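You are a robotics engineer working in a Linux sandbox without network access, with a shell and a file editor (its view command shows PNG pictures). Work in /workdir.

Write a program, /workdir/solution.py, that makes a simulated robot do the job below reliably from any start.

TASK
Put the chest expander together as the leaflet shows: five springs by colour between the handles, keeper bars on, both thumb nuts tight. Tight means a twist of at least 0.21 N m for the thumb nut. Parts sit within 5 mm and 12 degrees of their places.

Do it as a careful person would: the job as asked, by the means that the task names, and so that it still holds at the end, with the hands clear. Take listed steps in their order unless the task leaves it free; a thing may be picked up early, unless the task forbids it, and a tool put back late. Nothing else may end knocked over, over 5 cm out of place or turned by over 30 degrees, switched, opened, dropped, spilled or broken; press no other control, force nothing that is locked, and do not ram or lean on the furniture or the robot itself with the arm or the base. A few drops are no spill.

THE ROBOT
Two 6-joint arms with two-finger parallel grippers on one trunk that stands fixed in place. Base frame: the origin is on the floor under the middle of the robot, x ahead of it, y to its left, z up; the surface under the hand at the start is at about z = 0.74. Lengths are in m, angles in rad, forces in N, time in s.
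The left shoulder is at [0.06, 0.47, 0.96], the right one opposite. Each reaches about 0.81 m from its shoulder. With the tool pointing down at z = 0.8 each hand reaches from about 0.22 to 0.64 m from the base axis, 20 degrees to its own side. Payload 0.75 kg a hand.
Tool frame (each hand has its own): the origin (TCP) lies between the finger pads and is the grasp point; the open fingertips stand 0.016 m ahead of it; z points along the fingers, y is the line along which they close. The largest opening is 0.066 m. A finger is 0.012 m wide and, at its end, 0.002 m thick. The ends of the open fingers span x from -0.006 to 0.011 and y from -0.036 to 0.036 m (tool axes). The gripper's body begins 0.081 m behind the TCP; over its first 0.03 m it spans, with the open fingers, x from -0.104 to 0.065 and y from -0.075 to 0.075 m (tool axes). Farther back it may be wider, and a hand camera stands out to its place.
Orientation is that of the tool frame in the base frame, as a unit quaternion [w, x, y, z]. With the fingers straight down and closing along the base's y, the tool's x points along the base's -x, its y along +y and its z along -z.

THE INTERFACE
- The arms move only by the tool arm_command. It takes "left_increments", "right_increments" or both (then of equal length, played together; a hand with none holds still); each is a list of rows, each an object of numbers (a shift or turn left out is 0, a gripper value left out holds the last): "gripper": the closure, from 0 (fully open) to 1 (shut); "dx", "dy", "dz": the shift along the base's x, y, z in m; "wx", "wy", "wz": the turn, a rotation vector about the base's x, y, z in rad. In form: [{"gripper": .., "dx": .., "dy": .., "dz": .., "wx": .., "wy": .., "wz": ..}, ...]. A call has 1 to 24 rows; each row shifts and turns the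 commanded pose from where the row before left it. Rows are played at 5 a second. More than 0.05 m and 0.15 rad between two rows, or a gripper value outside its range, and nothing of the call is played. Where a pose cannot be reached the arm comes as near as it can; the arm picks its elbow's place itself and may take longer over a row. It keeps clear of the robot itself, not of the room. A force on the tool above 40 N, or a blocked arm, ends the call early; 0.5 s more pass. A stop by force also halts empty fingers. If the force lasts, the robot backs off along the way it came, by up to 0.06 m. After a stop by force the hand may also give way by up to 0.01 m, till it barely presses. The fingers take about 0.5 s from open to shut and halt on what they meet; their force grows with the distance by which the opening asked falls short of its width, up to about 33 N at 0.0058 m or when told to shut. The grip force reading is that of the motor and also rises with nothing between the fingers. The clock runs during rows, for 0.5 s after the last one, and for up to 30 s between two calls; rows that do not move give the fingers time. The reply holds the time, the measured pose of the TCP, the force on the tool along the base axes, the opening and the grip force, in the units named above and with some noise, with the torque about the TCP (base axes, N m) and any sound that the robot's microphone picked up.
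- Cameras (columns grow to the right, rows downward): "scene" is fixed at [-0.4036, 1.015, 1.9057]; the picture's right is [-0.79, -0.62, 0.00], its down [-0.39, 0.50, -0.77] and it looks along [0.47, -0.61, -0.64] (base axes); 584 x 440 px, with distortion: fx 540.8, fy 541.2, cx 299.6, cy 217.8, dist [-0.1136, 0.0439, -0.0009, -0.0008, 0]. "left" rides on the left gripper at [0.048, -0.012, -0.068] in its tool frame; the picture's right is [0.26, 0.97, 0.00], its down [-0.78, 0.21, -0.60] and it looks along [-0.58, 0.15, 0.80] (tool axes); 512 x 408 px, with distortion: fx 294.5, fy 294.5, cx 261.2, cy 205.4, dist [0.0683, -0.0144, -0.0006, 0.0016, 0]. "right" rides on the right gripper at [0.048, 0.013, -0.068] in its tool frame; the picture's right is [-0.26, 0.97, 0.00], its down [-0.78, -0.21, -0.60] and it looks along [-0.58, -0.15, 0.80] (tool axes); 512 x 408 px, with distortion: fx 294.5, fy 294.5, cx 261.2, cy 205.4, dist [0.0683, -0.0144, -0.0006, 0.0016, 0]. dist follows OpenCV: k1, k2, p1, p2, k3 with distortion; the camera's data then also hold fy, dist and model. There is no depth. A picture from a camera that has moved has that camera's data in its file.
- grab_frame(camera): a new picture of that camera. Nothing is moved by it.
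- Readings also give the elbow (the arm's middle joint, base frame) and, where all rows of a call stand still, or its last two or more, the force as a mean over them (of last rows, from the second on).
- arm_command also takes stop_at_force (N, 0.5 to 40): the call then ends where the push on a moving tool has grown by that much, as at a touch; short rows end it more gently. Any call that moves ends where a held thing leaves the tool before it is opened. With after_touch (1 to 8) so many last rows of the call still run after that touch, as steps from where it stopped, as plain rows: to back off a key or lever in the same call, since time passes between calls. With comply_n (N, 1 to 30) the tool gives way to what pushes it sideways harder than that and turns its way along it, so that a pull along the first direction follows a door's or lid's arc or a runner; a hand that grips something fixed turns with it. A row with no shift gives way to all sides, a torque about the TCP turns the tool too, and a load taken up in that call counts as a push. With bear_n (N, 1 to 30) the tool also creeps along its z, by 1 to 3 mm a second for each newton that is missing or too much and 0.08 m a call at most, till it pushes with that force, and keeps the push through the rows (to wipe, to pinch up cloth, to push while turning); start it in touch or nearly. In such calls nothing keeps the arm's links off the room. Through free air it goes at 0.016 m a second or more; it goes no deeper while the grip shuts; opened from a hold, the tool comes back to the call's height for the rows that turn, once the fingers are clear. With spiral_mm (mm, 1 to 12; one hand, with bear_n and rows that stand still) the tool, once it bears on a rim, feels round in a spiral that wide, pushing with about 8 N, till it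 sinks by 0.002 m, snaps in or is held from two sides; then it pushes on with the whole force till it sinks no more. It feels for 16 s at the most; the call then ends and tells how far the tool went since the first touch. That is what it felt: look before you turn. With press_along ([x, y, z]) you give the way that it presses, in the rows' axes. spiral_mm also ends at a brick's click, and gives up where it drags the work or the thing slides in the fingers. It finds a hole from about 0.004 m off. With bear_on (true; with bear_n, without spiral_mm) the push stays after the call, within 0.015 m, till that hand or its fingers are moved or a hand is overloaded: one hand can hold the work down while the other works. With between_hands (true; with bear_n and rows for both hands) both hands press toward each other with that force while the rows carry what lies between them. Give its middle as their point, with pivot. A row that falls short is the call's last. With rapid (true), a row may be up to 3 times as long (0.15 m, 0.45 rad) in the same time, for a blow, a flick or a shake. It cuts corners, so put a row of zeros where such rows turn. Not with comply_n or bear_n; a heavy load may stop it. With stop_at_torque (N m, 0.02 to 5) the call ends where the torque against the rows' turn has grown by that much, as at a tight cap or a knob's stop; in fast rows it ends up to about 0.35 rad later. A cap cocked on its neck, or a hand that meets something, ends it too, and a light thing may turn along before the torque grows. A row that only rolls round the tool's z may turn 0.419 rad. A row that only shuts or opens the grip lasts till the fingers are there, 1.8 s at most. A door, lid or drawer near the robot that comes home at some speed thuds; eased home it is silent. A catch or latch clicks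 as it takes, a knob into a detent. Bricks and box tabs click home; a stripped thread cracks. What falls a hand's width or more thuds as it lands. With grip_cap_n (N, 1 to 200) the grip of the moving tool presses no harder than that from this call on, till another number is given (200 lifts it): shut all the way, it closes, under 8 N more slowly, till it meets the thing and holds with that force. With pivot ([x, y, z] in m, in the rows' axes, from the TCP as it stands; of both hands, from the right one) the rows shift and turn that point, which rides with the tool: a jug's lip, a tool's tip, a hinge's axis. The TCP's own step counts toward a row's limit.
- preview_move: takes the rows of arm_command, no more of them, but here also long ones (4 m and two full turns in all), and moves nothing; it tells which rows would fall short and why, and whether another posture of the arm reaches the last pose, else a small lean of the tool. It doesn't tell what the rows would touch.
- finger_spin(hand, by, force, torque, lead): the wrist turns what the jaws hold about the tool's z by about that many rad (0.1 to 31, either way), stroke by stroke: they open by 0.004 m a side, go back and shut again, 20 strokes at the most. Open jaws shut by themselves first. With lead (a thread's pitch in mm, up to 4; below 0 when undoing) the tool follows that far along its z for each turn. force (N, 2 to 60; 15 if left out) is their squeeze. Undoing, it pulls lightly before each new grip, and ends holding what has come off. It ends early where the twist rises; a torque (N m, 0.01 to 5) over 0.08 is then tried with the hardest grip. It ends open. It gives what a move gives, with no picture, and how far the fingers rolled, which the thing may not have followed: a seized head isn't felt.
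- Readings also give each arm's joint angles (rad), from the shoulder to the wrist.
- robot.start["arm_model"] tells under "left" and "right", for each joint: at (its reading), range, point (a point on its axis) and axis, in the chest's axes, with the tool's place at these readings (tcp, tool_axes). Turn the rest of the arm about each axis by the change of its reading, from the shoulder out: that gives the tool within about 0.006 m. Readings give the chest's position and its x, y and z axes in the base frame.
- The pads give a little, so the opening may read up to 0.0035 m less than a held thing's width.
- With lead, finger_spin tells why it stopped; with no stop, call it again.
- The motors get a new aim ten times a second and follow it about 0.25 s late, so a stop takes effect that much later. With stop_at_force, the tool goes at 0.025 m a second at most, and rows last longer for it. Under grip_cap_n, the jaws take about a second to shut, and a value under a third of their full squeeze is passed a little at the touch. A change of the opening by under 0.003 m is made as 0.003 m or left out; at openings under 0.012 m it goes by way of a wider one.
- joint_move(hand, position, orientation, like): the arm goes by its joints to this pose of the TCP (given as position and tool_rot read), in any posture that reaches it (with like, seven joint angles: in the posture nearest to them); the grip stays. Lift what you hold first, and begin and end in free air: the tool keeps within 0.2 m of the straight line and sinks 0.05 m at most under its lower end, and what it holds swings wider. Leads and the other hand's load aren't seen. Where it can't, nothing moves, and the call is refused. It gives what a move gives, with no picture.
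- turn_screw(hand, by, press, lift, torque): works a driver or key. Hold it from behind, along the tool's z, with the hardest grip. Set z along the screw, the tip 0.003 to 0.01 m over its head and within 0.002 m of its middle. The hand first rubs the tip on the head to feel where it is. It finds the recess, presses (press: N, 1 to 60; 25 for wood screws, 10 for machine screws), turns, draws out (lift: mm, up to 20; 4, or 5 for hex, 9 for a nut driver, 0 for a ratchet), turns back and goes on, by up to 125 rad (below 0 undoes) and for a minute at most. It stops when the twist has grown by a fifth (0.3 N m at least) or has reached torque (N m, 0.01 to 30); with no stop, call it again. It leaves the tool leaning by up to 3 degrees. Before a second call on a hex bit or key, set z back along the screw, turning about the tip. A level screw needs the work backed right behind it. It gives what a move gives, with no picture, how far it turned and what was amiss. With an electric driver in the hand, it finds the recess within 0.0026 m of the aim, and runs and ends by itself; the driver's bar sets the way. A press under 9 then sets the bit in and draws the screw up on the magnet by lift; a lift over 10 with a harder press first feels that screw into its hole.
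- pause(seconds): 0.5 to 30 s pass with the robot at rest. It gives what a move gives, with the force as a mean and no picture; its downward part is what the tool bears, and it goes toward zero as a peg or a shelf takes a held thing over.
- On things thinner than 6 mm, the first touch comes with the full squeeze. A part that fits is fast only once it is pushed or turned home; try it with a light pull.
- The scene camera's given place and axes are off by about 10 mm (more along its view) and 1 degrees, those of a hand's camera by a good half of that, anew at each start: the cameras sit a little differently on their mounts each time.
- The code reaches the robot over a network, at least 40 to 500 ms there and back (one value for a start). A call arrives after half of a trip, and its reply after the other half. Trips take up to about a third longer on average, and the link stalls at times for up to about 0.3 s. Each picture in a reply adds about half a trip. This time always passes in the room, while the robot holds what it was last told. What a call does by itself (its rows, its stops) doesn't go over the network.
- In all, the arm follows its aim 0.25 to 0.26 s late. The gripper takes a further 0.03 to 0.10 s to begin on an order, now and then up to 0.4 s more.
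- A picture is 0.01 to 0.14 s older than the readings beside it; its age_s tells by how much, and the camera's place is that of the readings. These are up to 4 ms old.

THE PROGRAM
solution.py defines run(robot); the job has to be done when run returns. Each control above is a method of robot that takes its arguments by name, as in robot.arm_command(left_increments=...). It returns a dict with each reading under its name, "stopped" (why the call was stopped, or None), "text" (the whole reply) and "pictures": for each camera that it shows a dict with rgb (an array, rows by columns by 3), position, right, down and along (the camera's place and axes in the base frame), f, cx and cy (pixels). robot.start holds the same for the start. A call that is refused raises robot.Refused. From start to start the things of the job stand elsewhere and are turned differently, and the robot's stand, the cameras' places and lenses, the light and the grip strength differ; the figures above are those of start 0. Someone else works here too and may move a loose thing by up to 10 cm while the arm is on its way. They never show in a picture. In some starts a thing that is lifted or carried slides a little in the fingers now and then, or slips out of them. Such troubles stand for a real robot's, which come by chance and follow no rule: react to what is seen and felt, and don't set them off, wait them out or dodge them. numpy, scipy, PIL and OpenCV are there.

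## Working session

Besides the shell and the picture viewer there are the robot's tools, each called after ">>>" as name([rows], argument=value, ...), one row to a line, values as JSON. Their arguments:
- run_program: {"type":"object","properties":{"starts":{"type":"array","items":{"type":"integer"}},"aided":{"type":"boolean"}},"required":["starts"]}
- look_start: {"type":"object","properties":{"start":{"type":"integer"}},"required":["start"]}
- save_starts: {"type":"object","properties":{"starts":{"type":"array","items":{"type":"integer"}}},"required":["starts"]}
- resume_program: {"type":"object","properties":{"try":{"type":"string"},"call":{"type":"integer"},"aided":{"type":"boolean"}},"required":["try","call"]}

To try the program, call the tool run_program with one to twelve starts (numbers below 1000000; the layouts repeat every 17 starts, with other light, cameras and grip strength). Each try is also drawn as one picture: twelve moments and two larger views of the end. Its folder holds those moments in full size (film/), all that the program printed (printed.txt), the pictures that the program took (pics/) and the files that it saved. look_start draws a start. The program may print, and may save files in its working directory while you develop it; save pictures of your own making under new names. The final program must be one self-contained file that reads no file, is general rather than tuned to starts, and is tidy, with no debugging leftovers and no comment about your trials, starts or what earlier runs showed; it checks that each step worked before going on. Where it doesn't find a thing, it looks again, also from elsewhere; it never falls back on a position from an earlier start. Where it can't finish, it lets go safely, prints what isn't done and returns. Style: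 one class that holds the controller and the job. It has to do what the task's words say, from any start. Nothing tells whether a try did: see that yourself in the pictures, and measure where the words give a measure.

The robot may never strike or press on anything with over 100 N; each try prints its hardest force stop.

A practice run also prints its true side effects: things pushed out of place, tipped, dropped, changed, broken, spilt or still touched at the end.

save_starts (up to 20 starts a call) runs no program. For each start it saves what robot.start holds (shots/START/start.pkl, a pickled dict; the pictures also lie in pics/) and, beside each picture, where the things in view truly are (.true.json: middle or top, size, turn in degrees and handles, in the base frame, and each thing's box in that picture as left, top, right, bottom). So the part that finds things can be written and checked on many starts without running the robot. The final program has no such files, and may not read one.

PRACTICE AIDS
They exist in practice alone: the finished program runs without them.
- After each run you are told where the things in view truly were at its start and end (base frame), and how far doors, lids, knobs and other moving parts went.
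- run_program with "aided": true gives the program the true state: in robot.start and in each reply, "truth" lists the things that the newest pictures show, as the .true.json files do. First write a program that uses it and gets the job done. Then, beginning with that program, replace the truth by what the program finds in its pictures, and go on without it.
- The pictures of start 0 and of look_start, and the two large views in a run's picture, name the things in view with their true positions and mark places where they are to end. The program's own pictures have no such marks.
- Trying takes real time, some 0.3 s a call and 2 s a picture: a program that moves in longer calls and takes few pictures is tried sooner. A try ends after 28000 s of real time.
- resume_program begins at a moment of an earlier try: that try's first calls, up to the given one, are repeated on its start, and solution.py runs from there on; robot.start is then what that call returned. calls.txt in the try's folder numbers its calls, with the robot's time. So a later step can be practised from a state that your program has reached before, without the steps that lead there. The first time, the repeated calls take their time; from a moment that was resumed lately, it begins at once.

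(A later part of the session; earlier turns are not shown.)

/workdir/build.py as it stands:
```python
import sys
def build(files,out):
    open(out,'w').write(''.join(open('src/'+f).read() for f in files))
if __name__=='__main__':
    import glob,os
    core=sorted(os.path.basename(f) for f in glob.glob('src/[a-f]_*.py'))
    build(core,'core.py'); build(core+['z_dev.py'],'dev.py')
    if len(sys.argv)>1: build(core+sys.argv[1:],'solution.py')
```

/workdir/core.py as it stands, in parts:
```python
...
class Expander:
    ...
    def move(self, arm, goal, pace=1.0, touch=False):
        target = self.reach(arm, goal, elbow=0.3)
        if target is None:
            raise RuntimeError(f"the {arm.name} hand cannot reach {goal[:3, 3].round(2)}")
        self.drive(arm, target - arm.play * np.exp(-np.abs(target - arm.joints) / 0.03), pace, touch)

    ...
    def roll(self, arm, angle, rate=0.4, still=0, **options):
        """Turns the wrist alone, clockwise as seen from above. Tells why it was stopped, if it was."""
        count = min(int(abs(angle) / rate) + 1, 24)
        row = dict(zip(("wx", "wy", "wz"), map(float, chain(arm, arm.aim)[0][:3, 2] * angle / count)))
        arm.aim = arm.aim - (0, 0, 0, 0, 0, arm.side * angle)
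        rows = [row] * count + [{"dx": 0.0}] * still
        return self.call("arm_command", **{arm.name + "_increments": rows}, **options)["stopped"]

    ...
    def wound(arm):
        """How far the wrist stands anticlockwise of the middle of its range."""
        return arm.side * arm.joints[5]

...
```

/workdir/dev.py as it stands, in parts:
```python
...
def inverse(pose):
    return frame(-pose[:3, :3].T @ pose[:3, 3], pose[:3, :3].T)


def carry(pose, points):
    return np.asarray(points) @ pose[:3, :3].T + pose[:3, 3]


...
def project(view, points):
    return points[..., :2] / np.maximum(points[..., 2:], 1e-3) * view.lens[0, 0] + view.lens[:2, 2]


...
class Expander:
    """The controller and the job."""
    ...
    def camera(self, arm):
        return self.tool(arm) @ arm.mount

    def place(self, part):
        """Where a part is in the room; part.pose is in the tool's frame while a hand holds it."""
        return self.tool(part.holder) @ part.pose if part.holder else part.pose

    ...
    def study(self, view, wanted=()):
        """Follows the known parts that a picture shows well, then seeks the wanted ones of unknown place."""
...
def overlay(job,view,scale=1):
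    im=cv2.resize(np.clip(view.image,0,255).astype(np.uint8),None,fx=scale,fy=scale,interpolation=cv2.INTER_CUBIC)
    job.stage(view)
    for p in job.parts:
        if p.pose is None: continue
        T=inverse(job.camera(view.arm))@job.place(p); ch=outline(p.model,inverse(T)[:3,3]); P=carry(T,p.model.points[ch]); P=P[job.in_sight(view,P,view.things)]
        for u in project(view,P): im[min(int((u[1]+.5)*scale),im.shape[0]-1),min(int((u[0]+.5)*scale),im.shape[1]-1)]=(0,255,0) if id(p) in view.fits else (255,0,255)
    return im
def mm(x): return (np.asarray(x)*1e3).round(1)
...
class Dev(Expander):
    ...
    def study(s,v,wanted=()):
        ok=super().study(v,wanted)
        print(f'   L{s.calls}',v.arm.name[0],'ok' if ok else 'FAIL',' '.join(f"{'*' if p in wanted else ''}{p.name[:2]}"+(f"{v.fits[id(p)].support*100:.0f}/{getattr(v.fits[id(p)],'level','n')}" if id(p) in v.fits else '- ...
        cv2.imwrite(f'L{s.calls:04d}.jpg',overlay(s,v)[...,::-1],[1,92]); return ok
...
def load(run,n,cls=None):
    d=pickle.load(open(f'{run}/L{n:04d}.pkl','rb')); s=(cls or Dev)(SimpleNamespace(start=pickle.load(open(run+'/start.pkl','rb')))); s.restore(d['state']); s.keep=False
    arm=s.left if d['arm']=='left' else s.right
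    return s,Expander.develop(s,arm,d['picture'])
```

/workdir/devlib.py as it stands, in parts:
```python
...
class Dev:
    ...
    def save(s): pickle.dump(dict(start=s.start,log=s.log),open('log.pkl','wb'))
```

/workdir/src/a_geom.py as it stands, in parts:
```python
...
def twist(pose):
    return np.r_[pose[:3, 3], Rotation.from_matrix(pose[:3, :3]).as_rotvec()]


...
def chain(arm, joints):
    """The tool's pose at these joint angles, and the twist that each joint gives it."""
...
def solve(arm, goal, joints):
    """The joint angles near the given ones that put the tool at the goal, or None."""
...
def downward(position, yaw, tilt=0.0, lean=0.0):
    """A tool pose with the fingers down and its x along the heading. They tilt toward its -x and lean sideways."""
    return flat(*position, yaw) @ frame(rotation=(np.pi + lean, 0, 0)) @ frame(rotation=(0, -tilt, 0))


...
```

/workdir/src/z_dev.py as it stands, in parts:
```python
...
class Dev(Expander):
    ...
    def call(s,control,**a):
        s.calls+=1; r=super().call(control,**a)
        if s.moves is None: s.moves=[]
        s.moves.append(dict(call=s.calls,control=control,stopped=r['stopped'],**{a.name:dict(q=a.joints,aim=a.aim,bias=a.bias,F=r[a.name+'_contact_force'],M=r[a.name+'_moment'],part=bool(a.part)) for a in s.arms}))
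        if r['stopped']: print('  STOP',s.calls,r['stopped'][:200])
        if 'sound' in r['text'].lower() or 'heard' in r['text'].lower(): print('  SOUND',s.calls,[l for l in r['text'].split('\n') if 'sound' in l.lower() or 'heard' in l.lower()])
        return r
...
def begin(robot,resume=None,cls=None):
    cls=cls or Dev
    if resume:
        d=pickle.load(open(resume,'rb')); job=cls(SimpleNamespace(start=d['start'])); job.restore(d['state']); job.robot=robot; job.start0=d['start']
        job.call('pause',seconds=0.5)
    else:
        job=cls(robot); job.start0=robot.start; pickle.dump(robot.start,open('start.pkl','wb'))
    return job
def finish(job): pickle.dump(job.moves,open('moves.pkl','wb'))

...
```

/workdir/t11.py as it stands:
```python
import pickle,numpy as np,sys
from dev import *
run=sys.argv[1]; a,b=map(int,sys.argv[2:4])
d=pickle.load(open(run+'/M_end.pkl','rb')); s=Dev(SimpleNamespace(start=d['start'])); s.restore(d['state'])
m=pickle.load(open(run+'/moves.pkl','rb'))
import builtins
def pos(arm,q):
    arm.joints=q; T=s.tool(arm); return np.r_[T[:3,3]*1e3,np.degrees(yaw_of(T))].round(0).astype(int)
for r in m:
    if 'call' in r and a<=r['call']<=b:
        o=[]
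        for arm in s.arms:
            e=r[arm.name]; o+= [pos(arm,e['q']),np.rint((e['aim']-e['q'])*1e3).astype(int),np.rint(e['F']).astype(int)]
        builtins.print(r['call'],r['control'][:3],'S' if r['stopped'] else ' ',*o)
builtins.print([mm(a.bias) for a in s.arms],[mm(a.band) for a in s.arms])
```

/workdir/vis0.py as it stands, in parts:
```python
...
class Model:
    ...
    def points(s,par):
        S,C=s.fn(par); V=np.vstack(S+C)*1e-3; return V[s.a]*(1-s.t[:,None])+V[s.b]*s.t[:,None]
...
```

View /workdir/tmp/m.png

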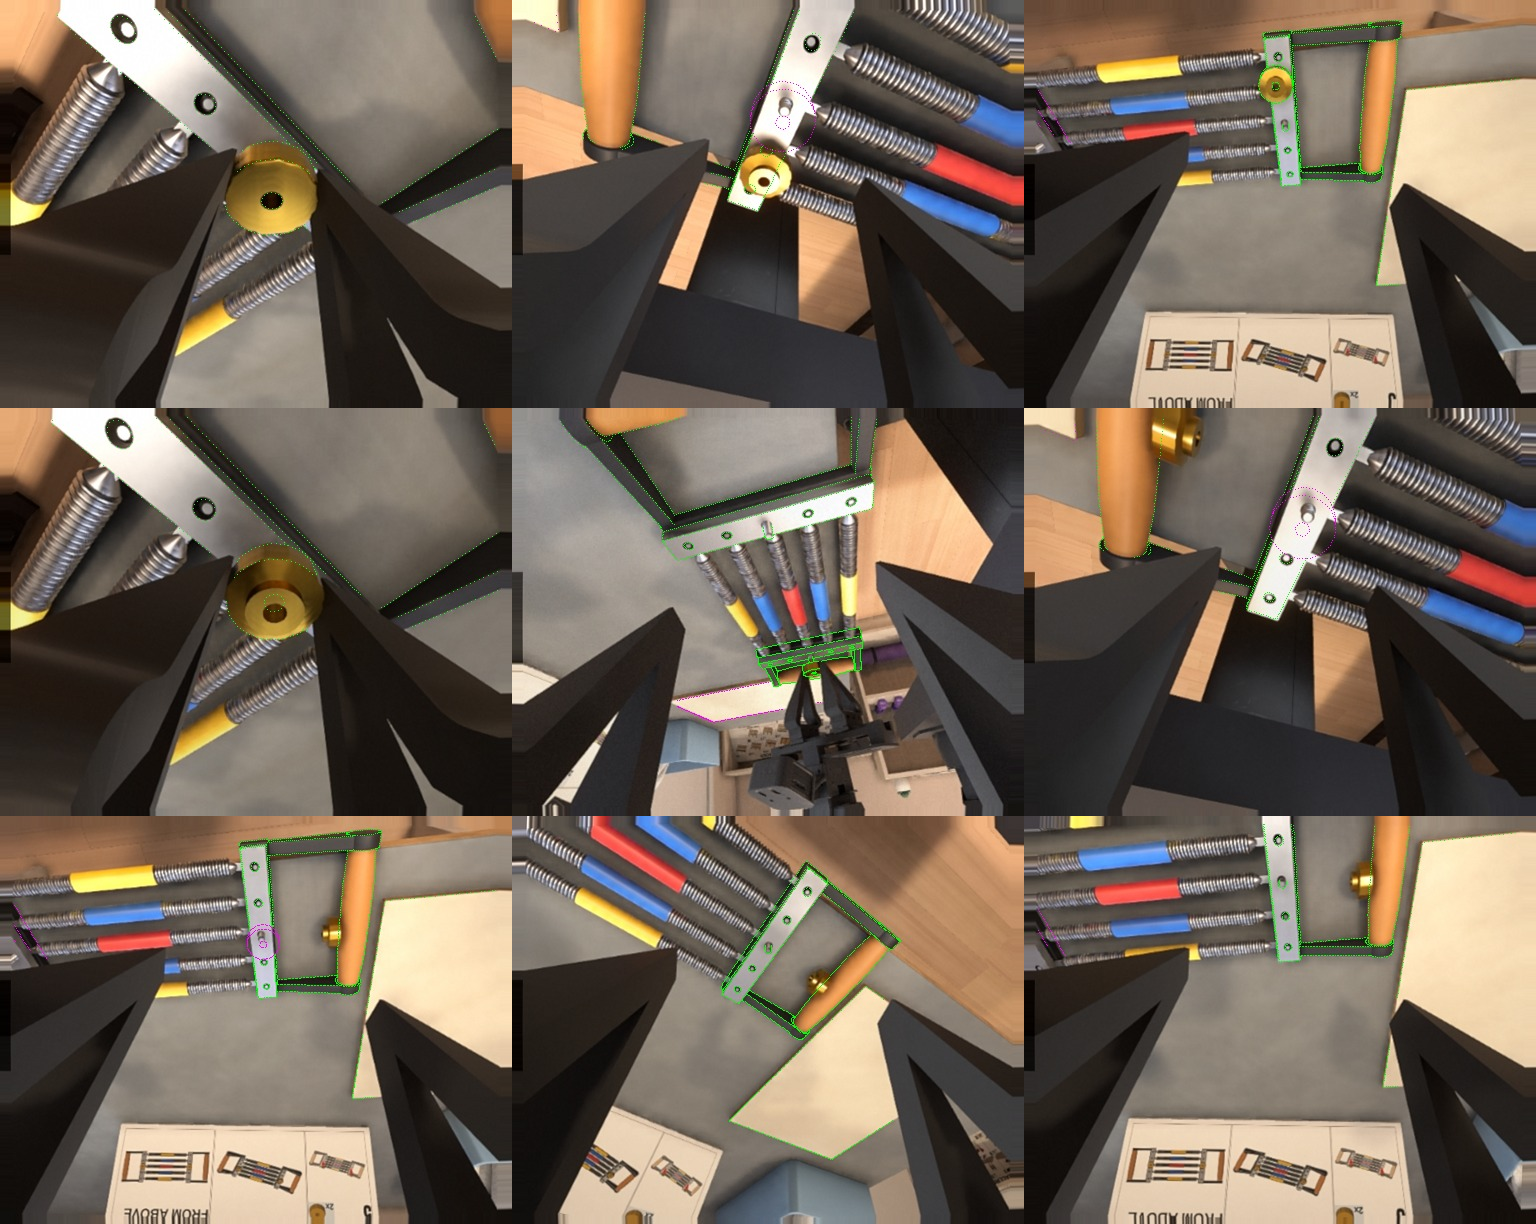

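```bash
cd /workdir; R=runs/022_start9; grep -n -A22 "^695 gripped" $R/log.txt | cut -c1-200; python3 t11.py $R 700 727; cat > t16.py <<'E'
import sys
from dev import *
from PIL import Image
run=sys.argv[1]; ims=[]
for n in map(int,sys.argv[2:]):
    s,v=load(run,n); Expander.study(s,v,[p for p in s.parts if p.holder]+s.handles)
    nut=[p for p in s.nuts if p.holder] or [v.arm.nut]
    T=inverse(s.camera(v.arm))@s.place(nut[0]); u=project(v,carry(T,(0,0,0.006))); r=int(0.03*v.lens[0,0]/T[2,3]); k=max(1,int(400/(2*r)))
    for im in (cv2.resize(np.clip(v.image,0,255).astype(np.uint8),None,fx=k,fy=k,interpolation=cv2.INTER_CUBIC),overlay(s,v,k)):
        ims.append(Image.fromarray(im).crop([int((u[0]-r)*k),int((u[1]-r)*k),int((u[0]+r)*k),int((u[1]+r)*k)]).resize((380,380)))
n=len(ims)//2; M=Image.new('RGB',(380*n,760))
for i,im in enumerate(ims): M.paste(im,(380*(i//2),380*(i%2)))
M.save('tmp/m.png')
E
OMP_NUM_THREADS=1 python3 t16.py $R 710 712 719 721
```

```text
303:695 gripped thumb nut 26.2 [ 0.9 -0.3 -0.9  0.1 -0.5  0.2]
304-   L703 l ok *ha91/0 *th84/0
305-703 held thumb nut 26.2 [-0.1 -0.2  0.6  0.1  1.3 -0.2]
306-   L705 r FAIL ha93/0 *ha74/0 *th--
307-705 over thumb nut [-0.   1.4 31.4] [-0.1 -0.2  0.6  0.1  1.3 -0.2]
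308-   L710 l ok *ha90/0 *th90/0
309-710 held thumb nut 26.2 [-0.2 -0.2  0.7  0.1  1.4 -0.2]
310-   L712 r ok ha95/0 *ha74/0 *th65/2
311-712 hover thumb nut [ 0.5 -0.7 12. ] [-3.   0.   2.6  0.1  3.3 -0.2]
312-717 lowered thumb nut [-1.   0.8  7.4] [-7.2, 8.1, 2.4]
313-   L719 l ok *ha83/1 *th89/0
314-719 held thumb nut 25.2 [-2.1 -0.1  1.2  0.3  2.3 -0.3]
315-   L721 r ok ha94/0 *ha70/0 *th67/0
316-721 down thumb nut [0.2 1.3 7.4] [-2.3 -0.   1.6  0.2  2.2 -0.4]
317-   L727 l FAIL *ha79/0 *th--
318-727 started thumb nut [-1.5 -0.5  7.4 -0.8  3.1 61.1]
319-MARK 727 727 t 1083.3
320-STEP t 1083 wall 986
321-   L732 l ok be100/0 ha85/0 *th85/3
322-Next: putting on the left thumb nut
323-   L735 l ok ha89/0 *th80/0
324-   L738 l ok ha73/0 ha84/0 *th67/0
325-746 gripped thumb nut 27.1 [ 0.1 -0.2 -1.3  0.3  0.1 -0.1]
700 arm   [339  77 835 120] [  8   0 -19  -4  10   6] [-6 10  1] [ 335 -219  873  -91] [  0 -13  36   4 -62 -23] [ 5  4 -2]
701 arm   [341  74 817 120] [-5 -1 -2 -1  7  0] [ 0 -2  3] [ 335 -219  873  -91] [  2 -13  34   4 -62 -23] [ 5  4 -1]
702 pau   [342  75 816 120] [-3 -1 -6 -1 10  0] [ 1 -1  3] [ 335 -219  873  -91] [  2 -13  34   4 -62 -23] [ 5  4 -3]
704 pau   [342  75 816 120] [-3 -1 -6 -1 10  0] [ 0 -2  2] [ 335 -219  874  -91] [  2 -11  34   4 -62 -23] [ 5  4 -2]
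706 arm   [343  74 803 120] [ 10   0 -13  -3  12  10] [ 2 -1  2] [ 334 -220  873  -91] [  2 -11  32   4 -62 -23] [ 5  4 -1]
707 arm   [342  73 801 120] [  0   6 -16   1  16   4] [ 1 -2  3] [ 334 -220  873  -91] [  2 -11  32   4 -62 -23] [ 3  3 -2]
708 arm   [341  73 800 120] [  1   5 -13  -7  13  12] [-2  1  1] [ 334 -220  873  -91] [  2 -11  32   4 -62 -23] [ 4  3 -2]
709 pau   [341  73 800 120] [  1   5 -13  -7  13  12] [-1  2  1] [ 334 -220  873  -91] [  2 -11  32   4 -62 -23] [ 4  3 -2]
711 pau   [341  74 799 120] [  1   3 -15  -7  13  12] [-1  1  2] [ 334 -220  874  -91] [  2  -9  32   4 -62 -23] [ 3  3 -3]
713 arm   [341  75 803 121] [  3 -21 -13  -3  11  10] [  7 -10  -4] [ 334 -220  874  -91] [  2  -9  32   4 -62 -23] [ 4  4 -2]
714 arm   [340  75 801 121] [  2   5 -14  -5  12  -1] [-3  3  2] [ 334 -220  874  -91] [  2  -9  32   4 -62 -23] [ 3  3 -3]
715 arm   [340  76 800 120] [  2 -12 -13  -6   7   0] [ 0 -1 -2] [ 334 -220  874  -91] [  2  -9  32   4 -62 -23] [ 2  2 -2]
716 arm   [340  75 800 120] [  2 -10 -13  -5   7   5] [ 3 -4  0] [ 334 -220  874  -91] [  2  -9  32   4 -62 -23] [ 3  2 -2]
717 arm   [339  76 794 120] [  2   2 -13  -7   5   5] [-7  8  2] [ 335 -220  874  -91] [  4  -9  32   4 -62 -23] [ 3  2 -2]
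718 pau   [339  76 793 120] [  2   0 -12  -7   5   5] [-6  8  1] [ 335 -220  874  -91] [  4  -9  31   4 -62 -23] [ 3  2 -3]
720 pau   [339  76 793 120] [  2   0 -12  -7   3   5] [-6  7  2] [ 335 -220  874  -91] [  4  -8  31   4 -62 -21] [ 4  3 -2]
722 arm   [340  76 794   7] [  6 -12  15 -16 -34  -2] [-8  9  2] [ 335 -220  874  -91] [  4  -8  31   4 -62 -21] [ 3  2 -1]
723 arm   [339  75 799   7] [  2 -13  11 -12 -30  10] [-8 10  1] [ 335 -220  874  -91] [  4  -8  31   4 -62 -21] [ 3  3 -2]
724 arm   [339  75 800   7] [  3 -13  14 -15 -33  13] [-8  9  1] [ 335 -220  874  -91] [  4  -8  31   4 -62 -21] [ 3  3 -2]
725 arm   [339  74 844   7] [  2 -42  19  -8 -33  10] [ 0  0 -5] [ 335 -220  874  -91] [  4  -8  31   4 -62 -21] [ 3  2 -2]
726 pau   [340  73 845   7] [  2 -42  21  -8 -34  10] [ 0  0 -6] [ 335 -220  874  -91] [  4  -8  31   4 -62 -21] [ 4  2 -1]
[array([ 1.5, -3.2, -2.1,  0.2, -3.7, -0.4]), array([ 10.8,  -1.7,  26.8, -23.6, -30.6,  21.7])] [array([5.9, 6.5, 8.5, 1.5, 2.6, 4.6]), array([2.8, 6.5, 5.5, 1.7, 1.5, 2.8])]
```

View /workdir/tmp/m.png

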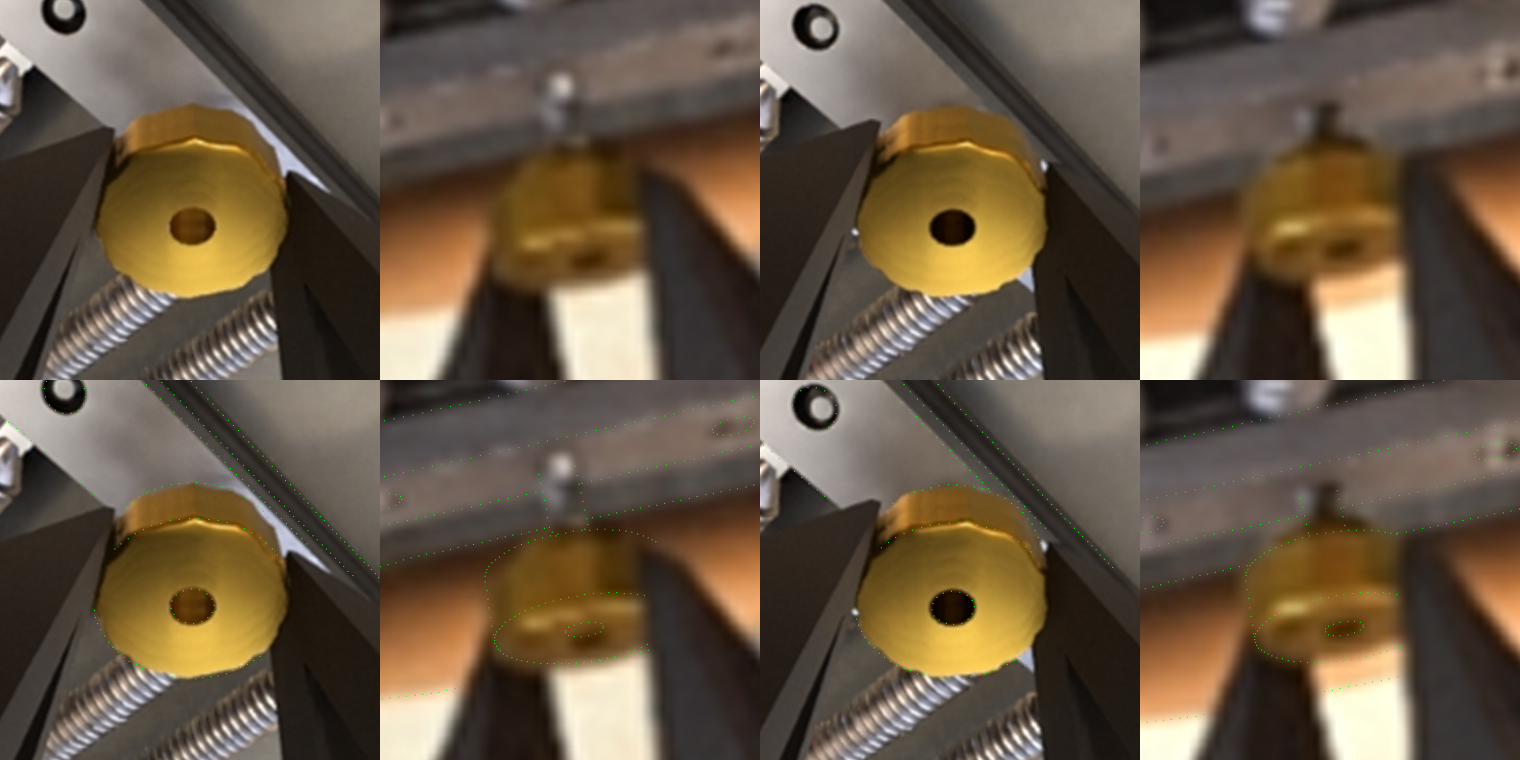

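```bash
cd /workdir; grep -c STOP runs/022_start*/log.txt; grep STOP runs/022_start9/log.txt | cut -c1-220; cat runs/022_start*/log.txt | grep STOP | cut -c1-120 | sed 's/STOP [0-9]* //; s/[0-9.]\+/N/g' | sort | uniq -c; cat > src/x9.py <<'E'
def run(robot):
    s=begin(robot); P=builtins.print; arm=s.left
    def show(tag):
        A,B=chain(arm,arm.aim)[0],chain(arm,arm.joints)[0]; r=twist(A@inverse(B))[3:]
        P(tag,round(arm.joints[5],2),np.rint((arm.aim-arm.joints)*1e3).astype(int),'dp',np.rint((A-B)[:3,3]*1e3).astype(int),'dr',np.rint(r*1e3).astype(int))
    def probe(tag):
        for w in (2.9,1.45,0,-1.45,-2.9,0):
            s.roll(arm,s.wound(arm)-w); show(tag)
    s.move(arm,downward((0.36,0.1,0.86),np.pi)); show('at')
    probe('init')
    aim=arm.aim; r=s.roll(arm,2.0,0.25,stop_at_torque=0.02); P(r); arm.aim=np.r_[aim[:5],arm.joints[5]]; show('stopped')
    probe('tq')
    aim=arm.aim; q=arm.joints
    r=s.call('arm_command',left_increments=[{'dx':0.01}]*6,stop_at_force=0.5); P(r['stopped']); arm.aim=arm.joints+aim-q; show('fstop')
    probe('f')
    goal=downward((0.36,0.12,0.87),np.pi); x,y,z,w=Rotation.from_matrix(goal[:3,:3]).as_quat()
    r=s.call('joint_move',hand='left',position=list(map(float,goal[:3,3])),orientation=[w,x,y,z],like=r['left_joint angles']); P(r['text'][:300])
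    arm.aim=solve(arm,goal,arm.joints); show('jm'); P(r['left_position'],chain(arm,arm.joints)[0][:3,3].round(4),r['left_tool_rot'])
    probe('jm')
    finish(s)
E
python3 build.py z_dev.py x9.py
```

```text
runs/022_start1/log.txt:4
runs/022_start10/log.txt:4
runs/022_start11/log.txt:3
runs/022_start12/log.txt:3
runs/022_start2/log.txt:4
runs/022_start3/log.txt:3
runs/022_start4/log.txt:0
runs/022_start5/log.txt:6
runs/022_start6/log.txt:6
runs/022_start7/log.txt:6
runs/022_start8/log.txt:2
runs/022_start9/log.txt:2
  STOP 209 stopped in row 1 (right hand): the held thing left the tool; the commanded pose is now the measured one
  STOP 233 stopped in row 4 (right hand): the held thing left the tool; the commanded pose is now the measured one
      1   stopped in row N (left hand): the arm was blocked (hand on something outside); the commanded pose is now th
      2   stopped in row N (left hand): the arm was blocked (hand on something outside); the commanded pose is now the
      9   stopped in row N (left hand): the held thing left the tool; the commanded pose is now the measured one
      9   stopped in row N (left hand): the torque grew by the amount asked; the commanded pose is now the measured on
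      5   stopped in row N (left hand): the torque grew by the amount asked; the commanded pose is now the measured one
      1   stopped in row N (right hand): the arm was blocked (hand on something outside); the commanded pose is now t
      7   stopped in row N (right hand): the held thing left the tool; the commanded pose is now the measured one
      6   stopped in row N (right hand): the torque grew by the amount asked; the commanded pose is now the measured 
      3   stopped in row N (right hand): the torque grew by the amount asked; the commanded pose is now the measured o
```

>>> run_program(starts=[0,9])

```text
start 0: the program ran to its end; ended at 61 s after 28 calls; force stops 0; side effects: none; picture: runs/023_start0/film.png
truly, at the start (base frame, m): expander handle middle [0.5, 0.074, 0.756], turned -95.0 degrees; expander handle middle [0.44, 0.247, 0.764], turned 82.0 degrees; yellow expander spring middle [0.476, -0.382, 0.759], turned -8.0 degrees; blue expander spring middle [0.482, -0.341, 0.759], turned -8.0 degrees; red expander spring middle [0.458, -0.507, 0.759], turned -8.0 degrees; blue expander spring middle [0.464, -0.465, 0.759], turned -8.0 degrees; yellow expander spring middle [0.47, -0.424, 0.759], turned -8.0 degrees; keeper bar middle [0.548, 0.274, 0.752], turned -4.0 degrees; keeper bar middle [0.603, 0.271, 0.752], turned -4.0 degrees; thumb nut middle [0.394, 0.358, 0.755], turned -94.0 degrees; thumb nut middle [0.475, 0.368, 0.755], turned -136.0 degrees; expander parts board middle [0.488, 0.279, 0.744], turned -94.0 degrees; expander spring board middle [0.47, -0.424, 0.749], turned -98.0 degrees
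truly, at the end (base frame, m): expander handle middle [0.5, 0.074, 0.756], turned -95.0 degrees; expander handle middle [0.44, 0.247, 0.764], turned 82.0 degrees; yellow expander spring middle [0.476, -0.382, 0.759], turned -8.0 degrees; blue expander spring middle [0.482, -0.341, 0.759], turned -8.0 degrees; red expander spring middle [0.458, -0.507, 0.759], turned -8.0 degrees; blue expander spring middle [0.464, -0.465, 0.759], turned -8.0 degrees; yellow expander spring middle [0.47, -0.424, 0.759], turned -8.0 degrees; keeper bar middle [0.548, 0.274, 0.752], turned -4.0 degrees; keeper bar middle [0.603, 0.271, 0.752], turned -4.0 degrees; thumb nut middle [0.394, 0.358, 0.755], turned -94.0 degrees; thumb nut middle [0.475, 0.368, 0.755], turned -136.0 degrees; expander parts board middle [0.488, 0.279, 0.744], turned -94.0 degrees; expander spring board middle [0.47, -0.424, 0.749], turned -98.0 degrees; expander leaflet middle [0.772, -0.053, 0.873], turned -90.0 degrees
at 0.88 [ -4   1   4  -4 -18   7] dp [ 3  0 -1] dr [ -8 -11   9]
init 2.89 [-4 -4  0  0 -9 15] dp [ 3 -1  2] dr [-10  -9  19]
init 1.48 [ -4  -6   0   0 -11 -10] dp [ 3 -1  3] dr [-13 -11  -6]
init 0.0 [ -3  -6   0   0 -11 -10] dp [ 3 -1  3] dr [-13 -11  -7]
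init -1.45 [ -3  -6   0   1  -9 -11] dp [ 2 -1  3] dr [-12  -9  -8]
init -2.9 [-3 -6 -3  1 -1 -7] dp [ 2 -1  4] dr [-8 -6 -4]
init -0.02 [ -3  -9   0   3 -20  16] dp [ 4 -3  4] dr [-24 -17  20]
None
stopped -2.0 [ -3 -11   0   5  -8   0] dp [ 2 -2  5] dr [-18  -9   5]
tq 2.87 [ -1 -11   0  -5  -2  34] dp [2 0 5] dr [ -7 -12  32]
tq 1.48 [ -1 -11   0  -7 -16   7] dp [ 4 -2  5] dr [-17 -22   5]
tq 0.0 [ -1 -11   0   1 -22   2] dp [ 4 -4  5] dr [-26 -21   3]
tq -1.44 [ -1 -11   0  12  -9  -6] dp [ 0 -3  5] dr [-22  -5   0]
tq -2.91 [ -1 -11  -7  -2   3   5] dp [ 2 -2  7] dr [-11 -11   5]
tq -0.02 [ -1 -11   2   5 -25  24] dp [ 3 -5  5] dr [-29 -19  27]
stopped in row 1 (left hand): the force on the tool changed by as much as was asked; the commanded pose now lies on the row's line, as far along as the tool got
fstop -0.02 [ -1 -11   2   5 -25  24] dp [ 3 -5  5] dr [-29 -19  27]
f 2.89 [  1 -11 -22 -11  17  35] dp [ 4 -3 11] dr [ -6 -18  29]
f 1.46 [  1 -11  -8 -16 -18  21] dp [ 7 -4  7] dr [-19 -35  13]
f 0.02 [  1 -11   0   3 -27   2] dp [ 3 -6  5] dr [-31 -22   2]
f -1.44 [ -3 -11  -7  19  -1  -5] dp [ 1 -4  7] dr [-26   1   6]
f -2.92 [ -3 -10 -24  -5  24  10] dp [ 4 -2 11] dr [ -5 -10  10]
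f -0.01 [ -4 -11   4  10 -34  24] dp [ 4 -5  4] dr [-38 -20  32]
clock: 48.7
left_position: [0.3556, 0.121, 0.8549]
left_tool_rot: [-0.009, 0.006, 1.0, 0.012]
left_contact_force: [7.4, -11.0, -3.7]
left_moment: [0.08, 0.01, -0.11]
left_grip_width: 0.066
left_gripper_force: 0.0
left_joint angles: [0.867, 0.506, 0.0, 1.545, 0.0, 1.121, 0.855]
left_elbow: [0.1879, 0
jm 0.86 [ -5 -30  -4   1   4   6] dp [ 4 -1 15] dr [-23 -19  11]
[0.3556, 0.121, 0.8549] [0.3561 0.1212 0.8553] [-0.009, 0.006, 1.0, 0.012]
jm 2.89 [ -4 -28  -7  -2   3  14] dp [ 5 -2 15] dr [-23 -22  17]
jm 1.48 [ -2 -28  -7  -2   3 -13] dp [ 4 -2 15] dr [-23 -22 -12]
jm 0.0 [ -2 -27  -9  -1  -6 -13] dp [ 5 -4 15] dr [-31 -28 -12]
jm -1.45 [ -2 -27  -7   3   4 -14] dp [ 3 -3 14] dr [-24 -17 -11]
jm -2.9 [ -2 -27  -7  -2   1 -10] dp [ 4 -3 14] dr [-24 -23  -9]
jm -0.02 [ -2 -25  -7   3  -2   6] dp [ 4 -4 13] dr [-27 -20   9]

start 9: the program ran to its end; ended at 56 s after 28 calls; force stops 0; side effects: none; picture: runs/023_start9/film.png
truly, at the start (base frame, m): expander handle middle [0.489, 0.065, 0.756], turned -89.0 degrees; expander handle middle [0.412, 0.246, 0.764], turned 89.0 degrees; yellow expander spring middle [0.469, -0.375, 0.759], turned -5.0 degrees; blue expander spring middle [0.472, -0.333, 0.759], turned -5.0 degrees; red expander spring middle [0.457, -0.501, 0.759], turned -5.0 degrees; blue expander spring middle [0.461, -0.459, 0.759], turned -5.0 degrees; yellow expander spring middle [0.465, -0.417, 0.759], turned -5.0 degrees; keeper bar middle [0.532, 0.279, 0.752], turned -1.0 degrees; keeper bar middle [0.587, 0.279, 0.752], turned -1.0 degrees; thumb nut middle [0.373, 0.353, 0.755], turned -91.0 degrees; thumb nut middle [0.448, 0.352, 0.755], turned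 -91.0 degrees; expander spring board middle [0.465, -0.417, 0.749], turned -95.0 degrees; expander parts board middle [0.472, 0.28, 0.744], turned -91.0 degrees
truly, at the end (base frame, m): expander handle middle [0.489, 0.065, 0.756], turned -89.0 degrees; expander handle middle [0.412, 0.246, 0.764], turned 89.0 degrees; yellow expander spring middle [0.469, -0.375, 0.759], turned -5.0 degrees; blue expander spring middle [0.472, -0.333, 0.759], turned -5.0 degrees; red expander spring middle [0.457, -0.501, 0.759], turned -5.0 degrees; blue expander spring middle [0.461, -0.459, 0.759], turned -5.0 degrees; yellow expander spring middle [0.465, -0.417, 0.759], turned -5.0 degrees; keeper bar middle [0.532, 0.279, 0.752], turned -1.0 degrees; keeper bar middle [0.587, 0.279, 0.752], turned -1.0 degrees; thumb nut middle [0.373, 0.353, 0.755], turned -91.0 degrees; thumb nut middle [0.448, 0.352, 0.755], turned -91.0 degrees; expander parts board middle [0.472, 0.28, 0.744], turned -91.0 degrees; expander spring board middle [0.465, -0.417, 0.749], turned -95.0 degrees; expander leaflet middle [0.776, -0.01, 0.873], turned -97.0 degrees
at 0.88 [ -8  -3   3  -4 -12   2] dp [5 2 0] dr [ -6 -10   8]
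init 2.88 [ -6  -5  -4   1 -10  19] dp [ 4 -1  3] dr [-15 -11  25]
init 1.48 [-6 -5 -4  0 -9 -8] dp [ 4 -1  3] dr [-13 -11  -2]
init 0.0 [ -4  -5  -4  -2 -12  -8] dp [ 4 -2  3] dr [-15 -15  -5]
init -1.45 [ -4  -5  -4   3 -12 -11] dp [ 4 -2  3] dr [-17 -11  -6]
init -2.9 [ -4  -7  -4   3  -5 -10] dp [ 3 -1  4] dr [-13  -8  -5]
init -0.04 [ -4  -8  -4  -2 -19  25] dp [ 5 -3  5] dr [-22 -21  28]
None
stopped -2.0 [ -3  -8  -4   7 -14   0] dp [ 3 -4  5] dr [-24 -11   6]
tq 2.88 [-1 -8 -6 -7 -2 25] dp [ 3 -1  5] dr [ -8 -15  23]
tq 1.46 [ -1  -8  -6  -9 -12  11] dp [ 5 -3  5] dr [-14 -23   8]
tq 0.01 [ -1  -8  -1  -2 -19  -3] dp [ 4 -3  4] dr [-20 -19  -3]
tq -1.44 [ -1 -10  -1  10 -10 -11] dp [ 1 -3  5] dr [-21  -6  -6]
tq -2.91 [ -1 -10  -8   0   0  -2] dp [ 3 -2  7] dr [-13 -11  -1]
tq -0.02 [ -1 -10  -2   5 -24  21] dp [ 4 -5  5] dr [-30 -19  24]
stopped in row 1 (left hand): the force on the tool changed by as much as was asked; the commanded pose now lies on the row's line, as far along as the tool got
fstop -0.01 [ -1 -10  -2   5 -24  21] dp [ 4 -5  5] dr [-30 -19  24]
f 2.88 [ -1 -10 -21 -12  15  45] dp [ 5 -2 10] dr [ -5 -18  40]
f 1.47 [  1 -10 -12 -21 -11  29] dp [ 7 -3  8] dr [-13 -36  19]
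f 0.02 [  1 -14   2   1 -32   8] dp [ 4 -6  6] dr [-34 -27   7]
f -1.44 [ -6 -14  -5  21  -8  -7] dp [ 2 -4  8] dr [-32  -2   8]
f -2.92 [ -6 -10 -31   0  25   8] dp [ 6 -3 13] dr [-12 -10  14]
f -0.02 [ -6 -14   2  10 -36  31] dp [ 6 -5  6] dr [-42 -24  41]
clock: 44.3
left_position: [0.356, 0.1214, 0.8551]
left_tool_rot: [-0.013, 0.009, 1.0, 0.015]
left_contact_force: [7.9, -9.5, -3.9]
left_moment: [0.14, 0.06, -0.15]
left_grip_width: 0.066
left_gripper_force: 0.1
left_joint angles: [0.866, 0.511, 0.0, 1.538, 0.0, 1.133, 0.848]
left_elbow: [0.189, 0.3
jm 0.85 [ -4 -35   4   1  -9  13] dp [ 4 -2 15] dr [-31 -26  17]
[0.356, 0.1214, 0.8551] [0.3561 0.1217 0.8551] [-0.013, 0.009, 1.0, 0.015]
jm 2.9 [ -4 -30  -3  -1  -3  11] dp [ 5 -2 15] dr [-26 -24  14]
jm 1.47 [ -4 -28  -6  -2   0  -9] dp [ 5 -2 14] dr [-25 -24  -6]
jm 0.01 [ -4 -28  -6  -1  -2 -16] dp [ 5 -2 14] dr [-27 -24 -13]
jm -1.45 [ -4 -28  -6   3  -2 -19] dp [ 4 -3 14] dr [-29 -21 -14]
jm -2.91 [ -4 -27 -10  -1  10 -13] dp [ 4 -2 15] dr [-20 -18 -10]
jm -0.03 [ -4 -25 -10   3 -10  15] dp [ 6 -5 14] dr [-35 -28  20]
```

```bash
cd /workdir; cat > t17.py <<'E'
from dev import *
P=builtins.print
for r in ('023_start0','023_start9','022_start6'):
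    st=pickle.load(open(f'runs/{r}/start.pkl','rb')); s=Dev(SimpleNamespace(start=st))
    for arm in s.arms:
        P(r,arm.name,mm(arm.home[:3,:3].T@arm.axes[5]),mm(carry(inverse(arm.home),arm.points[5])))
P(st['arm_model']['left'])
E
python3 t17.py
```

```text
023_start0 left [   -0.8     0.  -1000. ] [  0.    0.  -94.9]
023_start0 right [   0.8   -0.  1000. ] [ -0.   0. -95.]
023_start9 left [   -0.8    -0.  -1000. ] [ -0.  -0. -95.]
023_start9 right [   0.8    0.  1000. ] [  0.  -0. -95.]
022_start6 left [   -0.8    -0.  -1000. ] [  0.    0.1 -94.9]
022_start6 right [   0.8   -0.  1000. ] [  0.  -0. -95.]
{'at': [0.89151, 0.21921, 0.0, 1.34129, 0.00175, 1.60378, 0.88837], 'range': [[-3.05433, 3.05433], [-1.81514, 1.22173], [0.0, 0.0], [0.03491, 3.10669], [-3.05433, 3.05433], [-1.8326, 2.19911], [-3.05433, 3.05433]], 'point': [[0.06, 0.47, -0.048], [0.06, 0.47, 0.0], [0.06, 0.47, 0.0], [0.1375, 0.374, 0.2799], [0.2631, 0.2184, 0.2819], [0.326, 0.1406, 0.283], [0.3243, 0.1424, 0.1782]], 'axis': [[0.0, 0.0, -1.0], [0.778, 0.6282, 0.0], [0.0, 0.0, 0.0], [0.778, 0.6282, 0.0], [-0.6282, 0.778, -0.0103], [0.778, 0.6282, -0.0017], [0.0156, -0.0166, 0.9997]], 'slides': [False, False, False, False, False, False, False], 'tcp': [0.3229, 0.1439, 0.0833], 'tool_axes': [[-0.9999, 0.0023, 0.0148], [0.0026, 0.9999, 0.0165], [-0.0148, 0.0166, -0.9998]]}
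```

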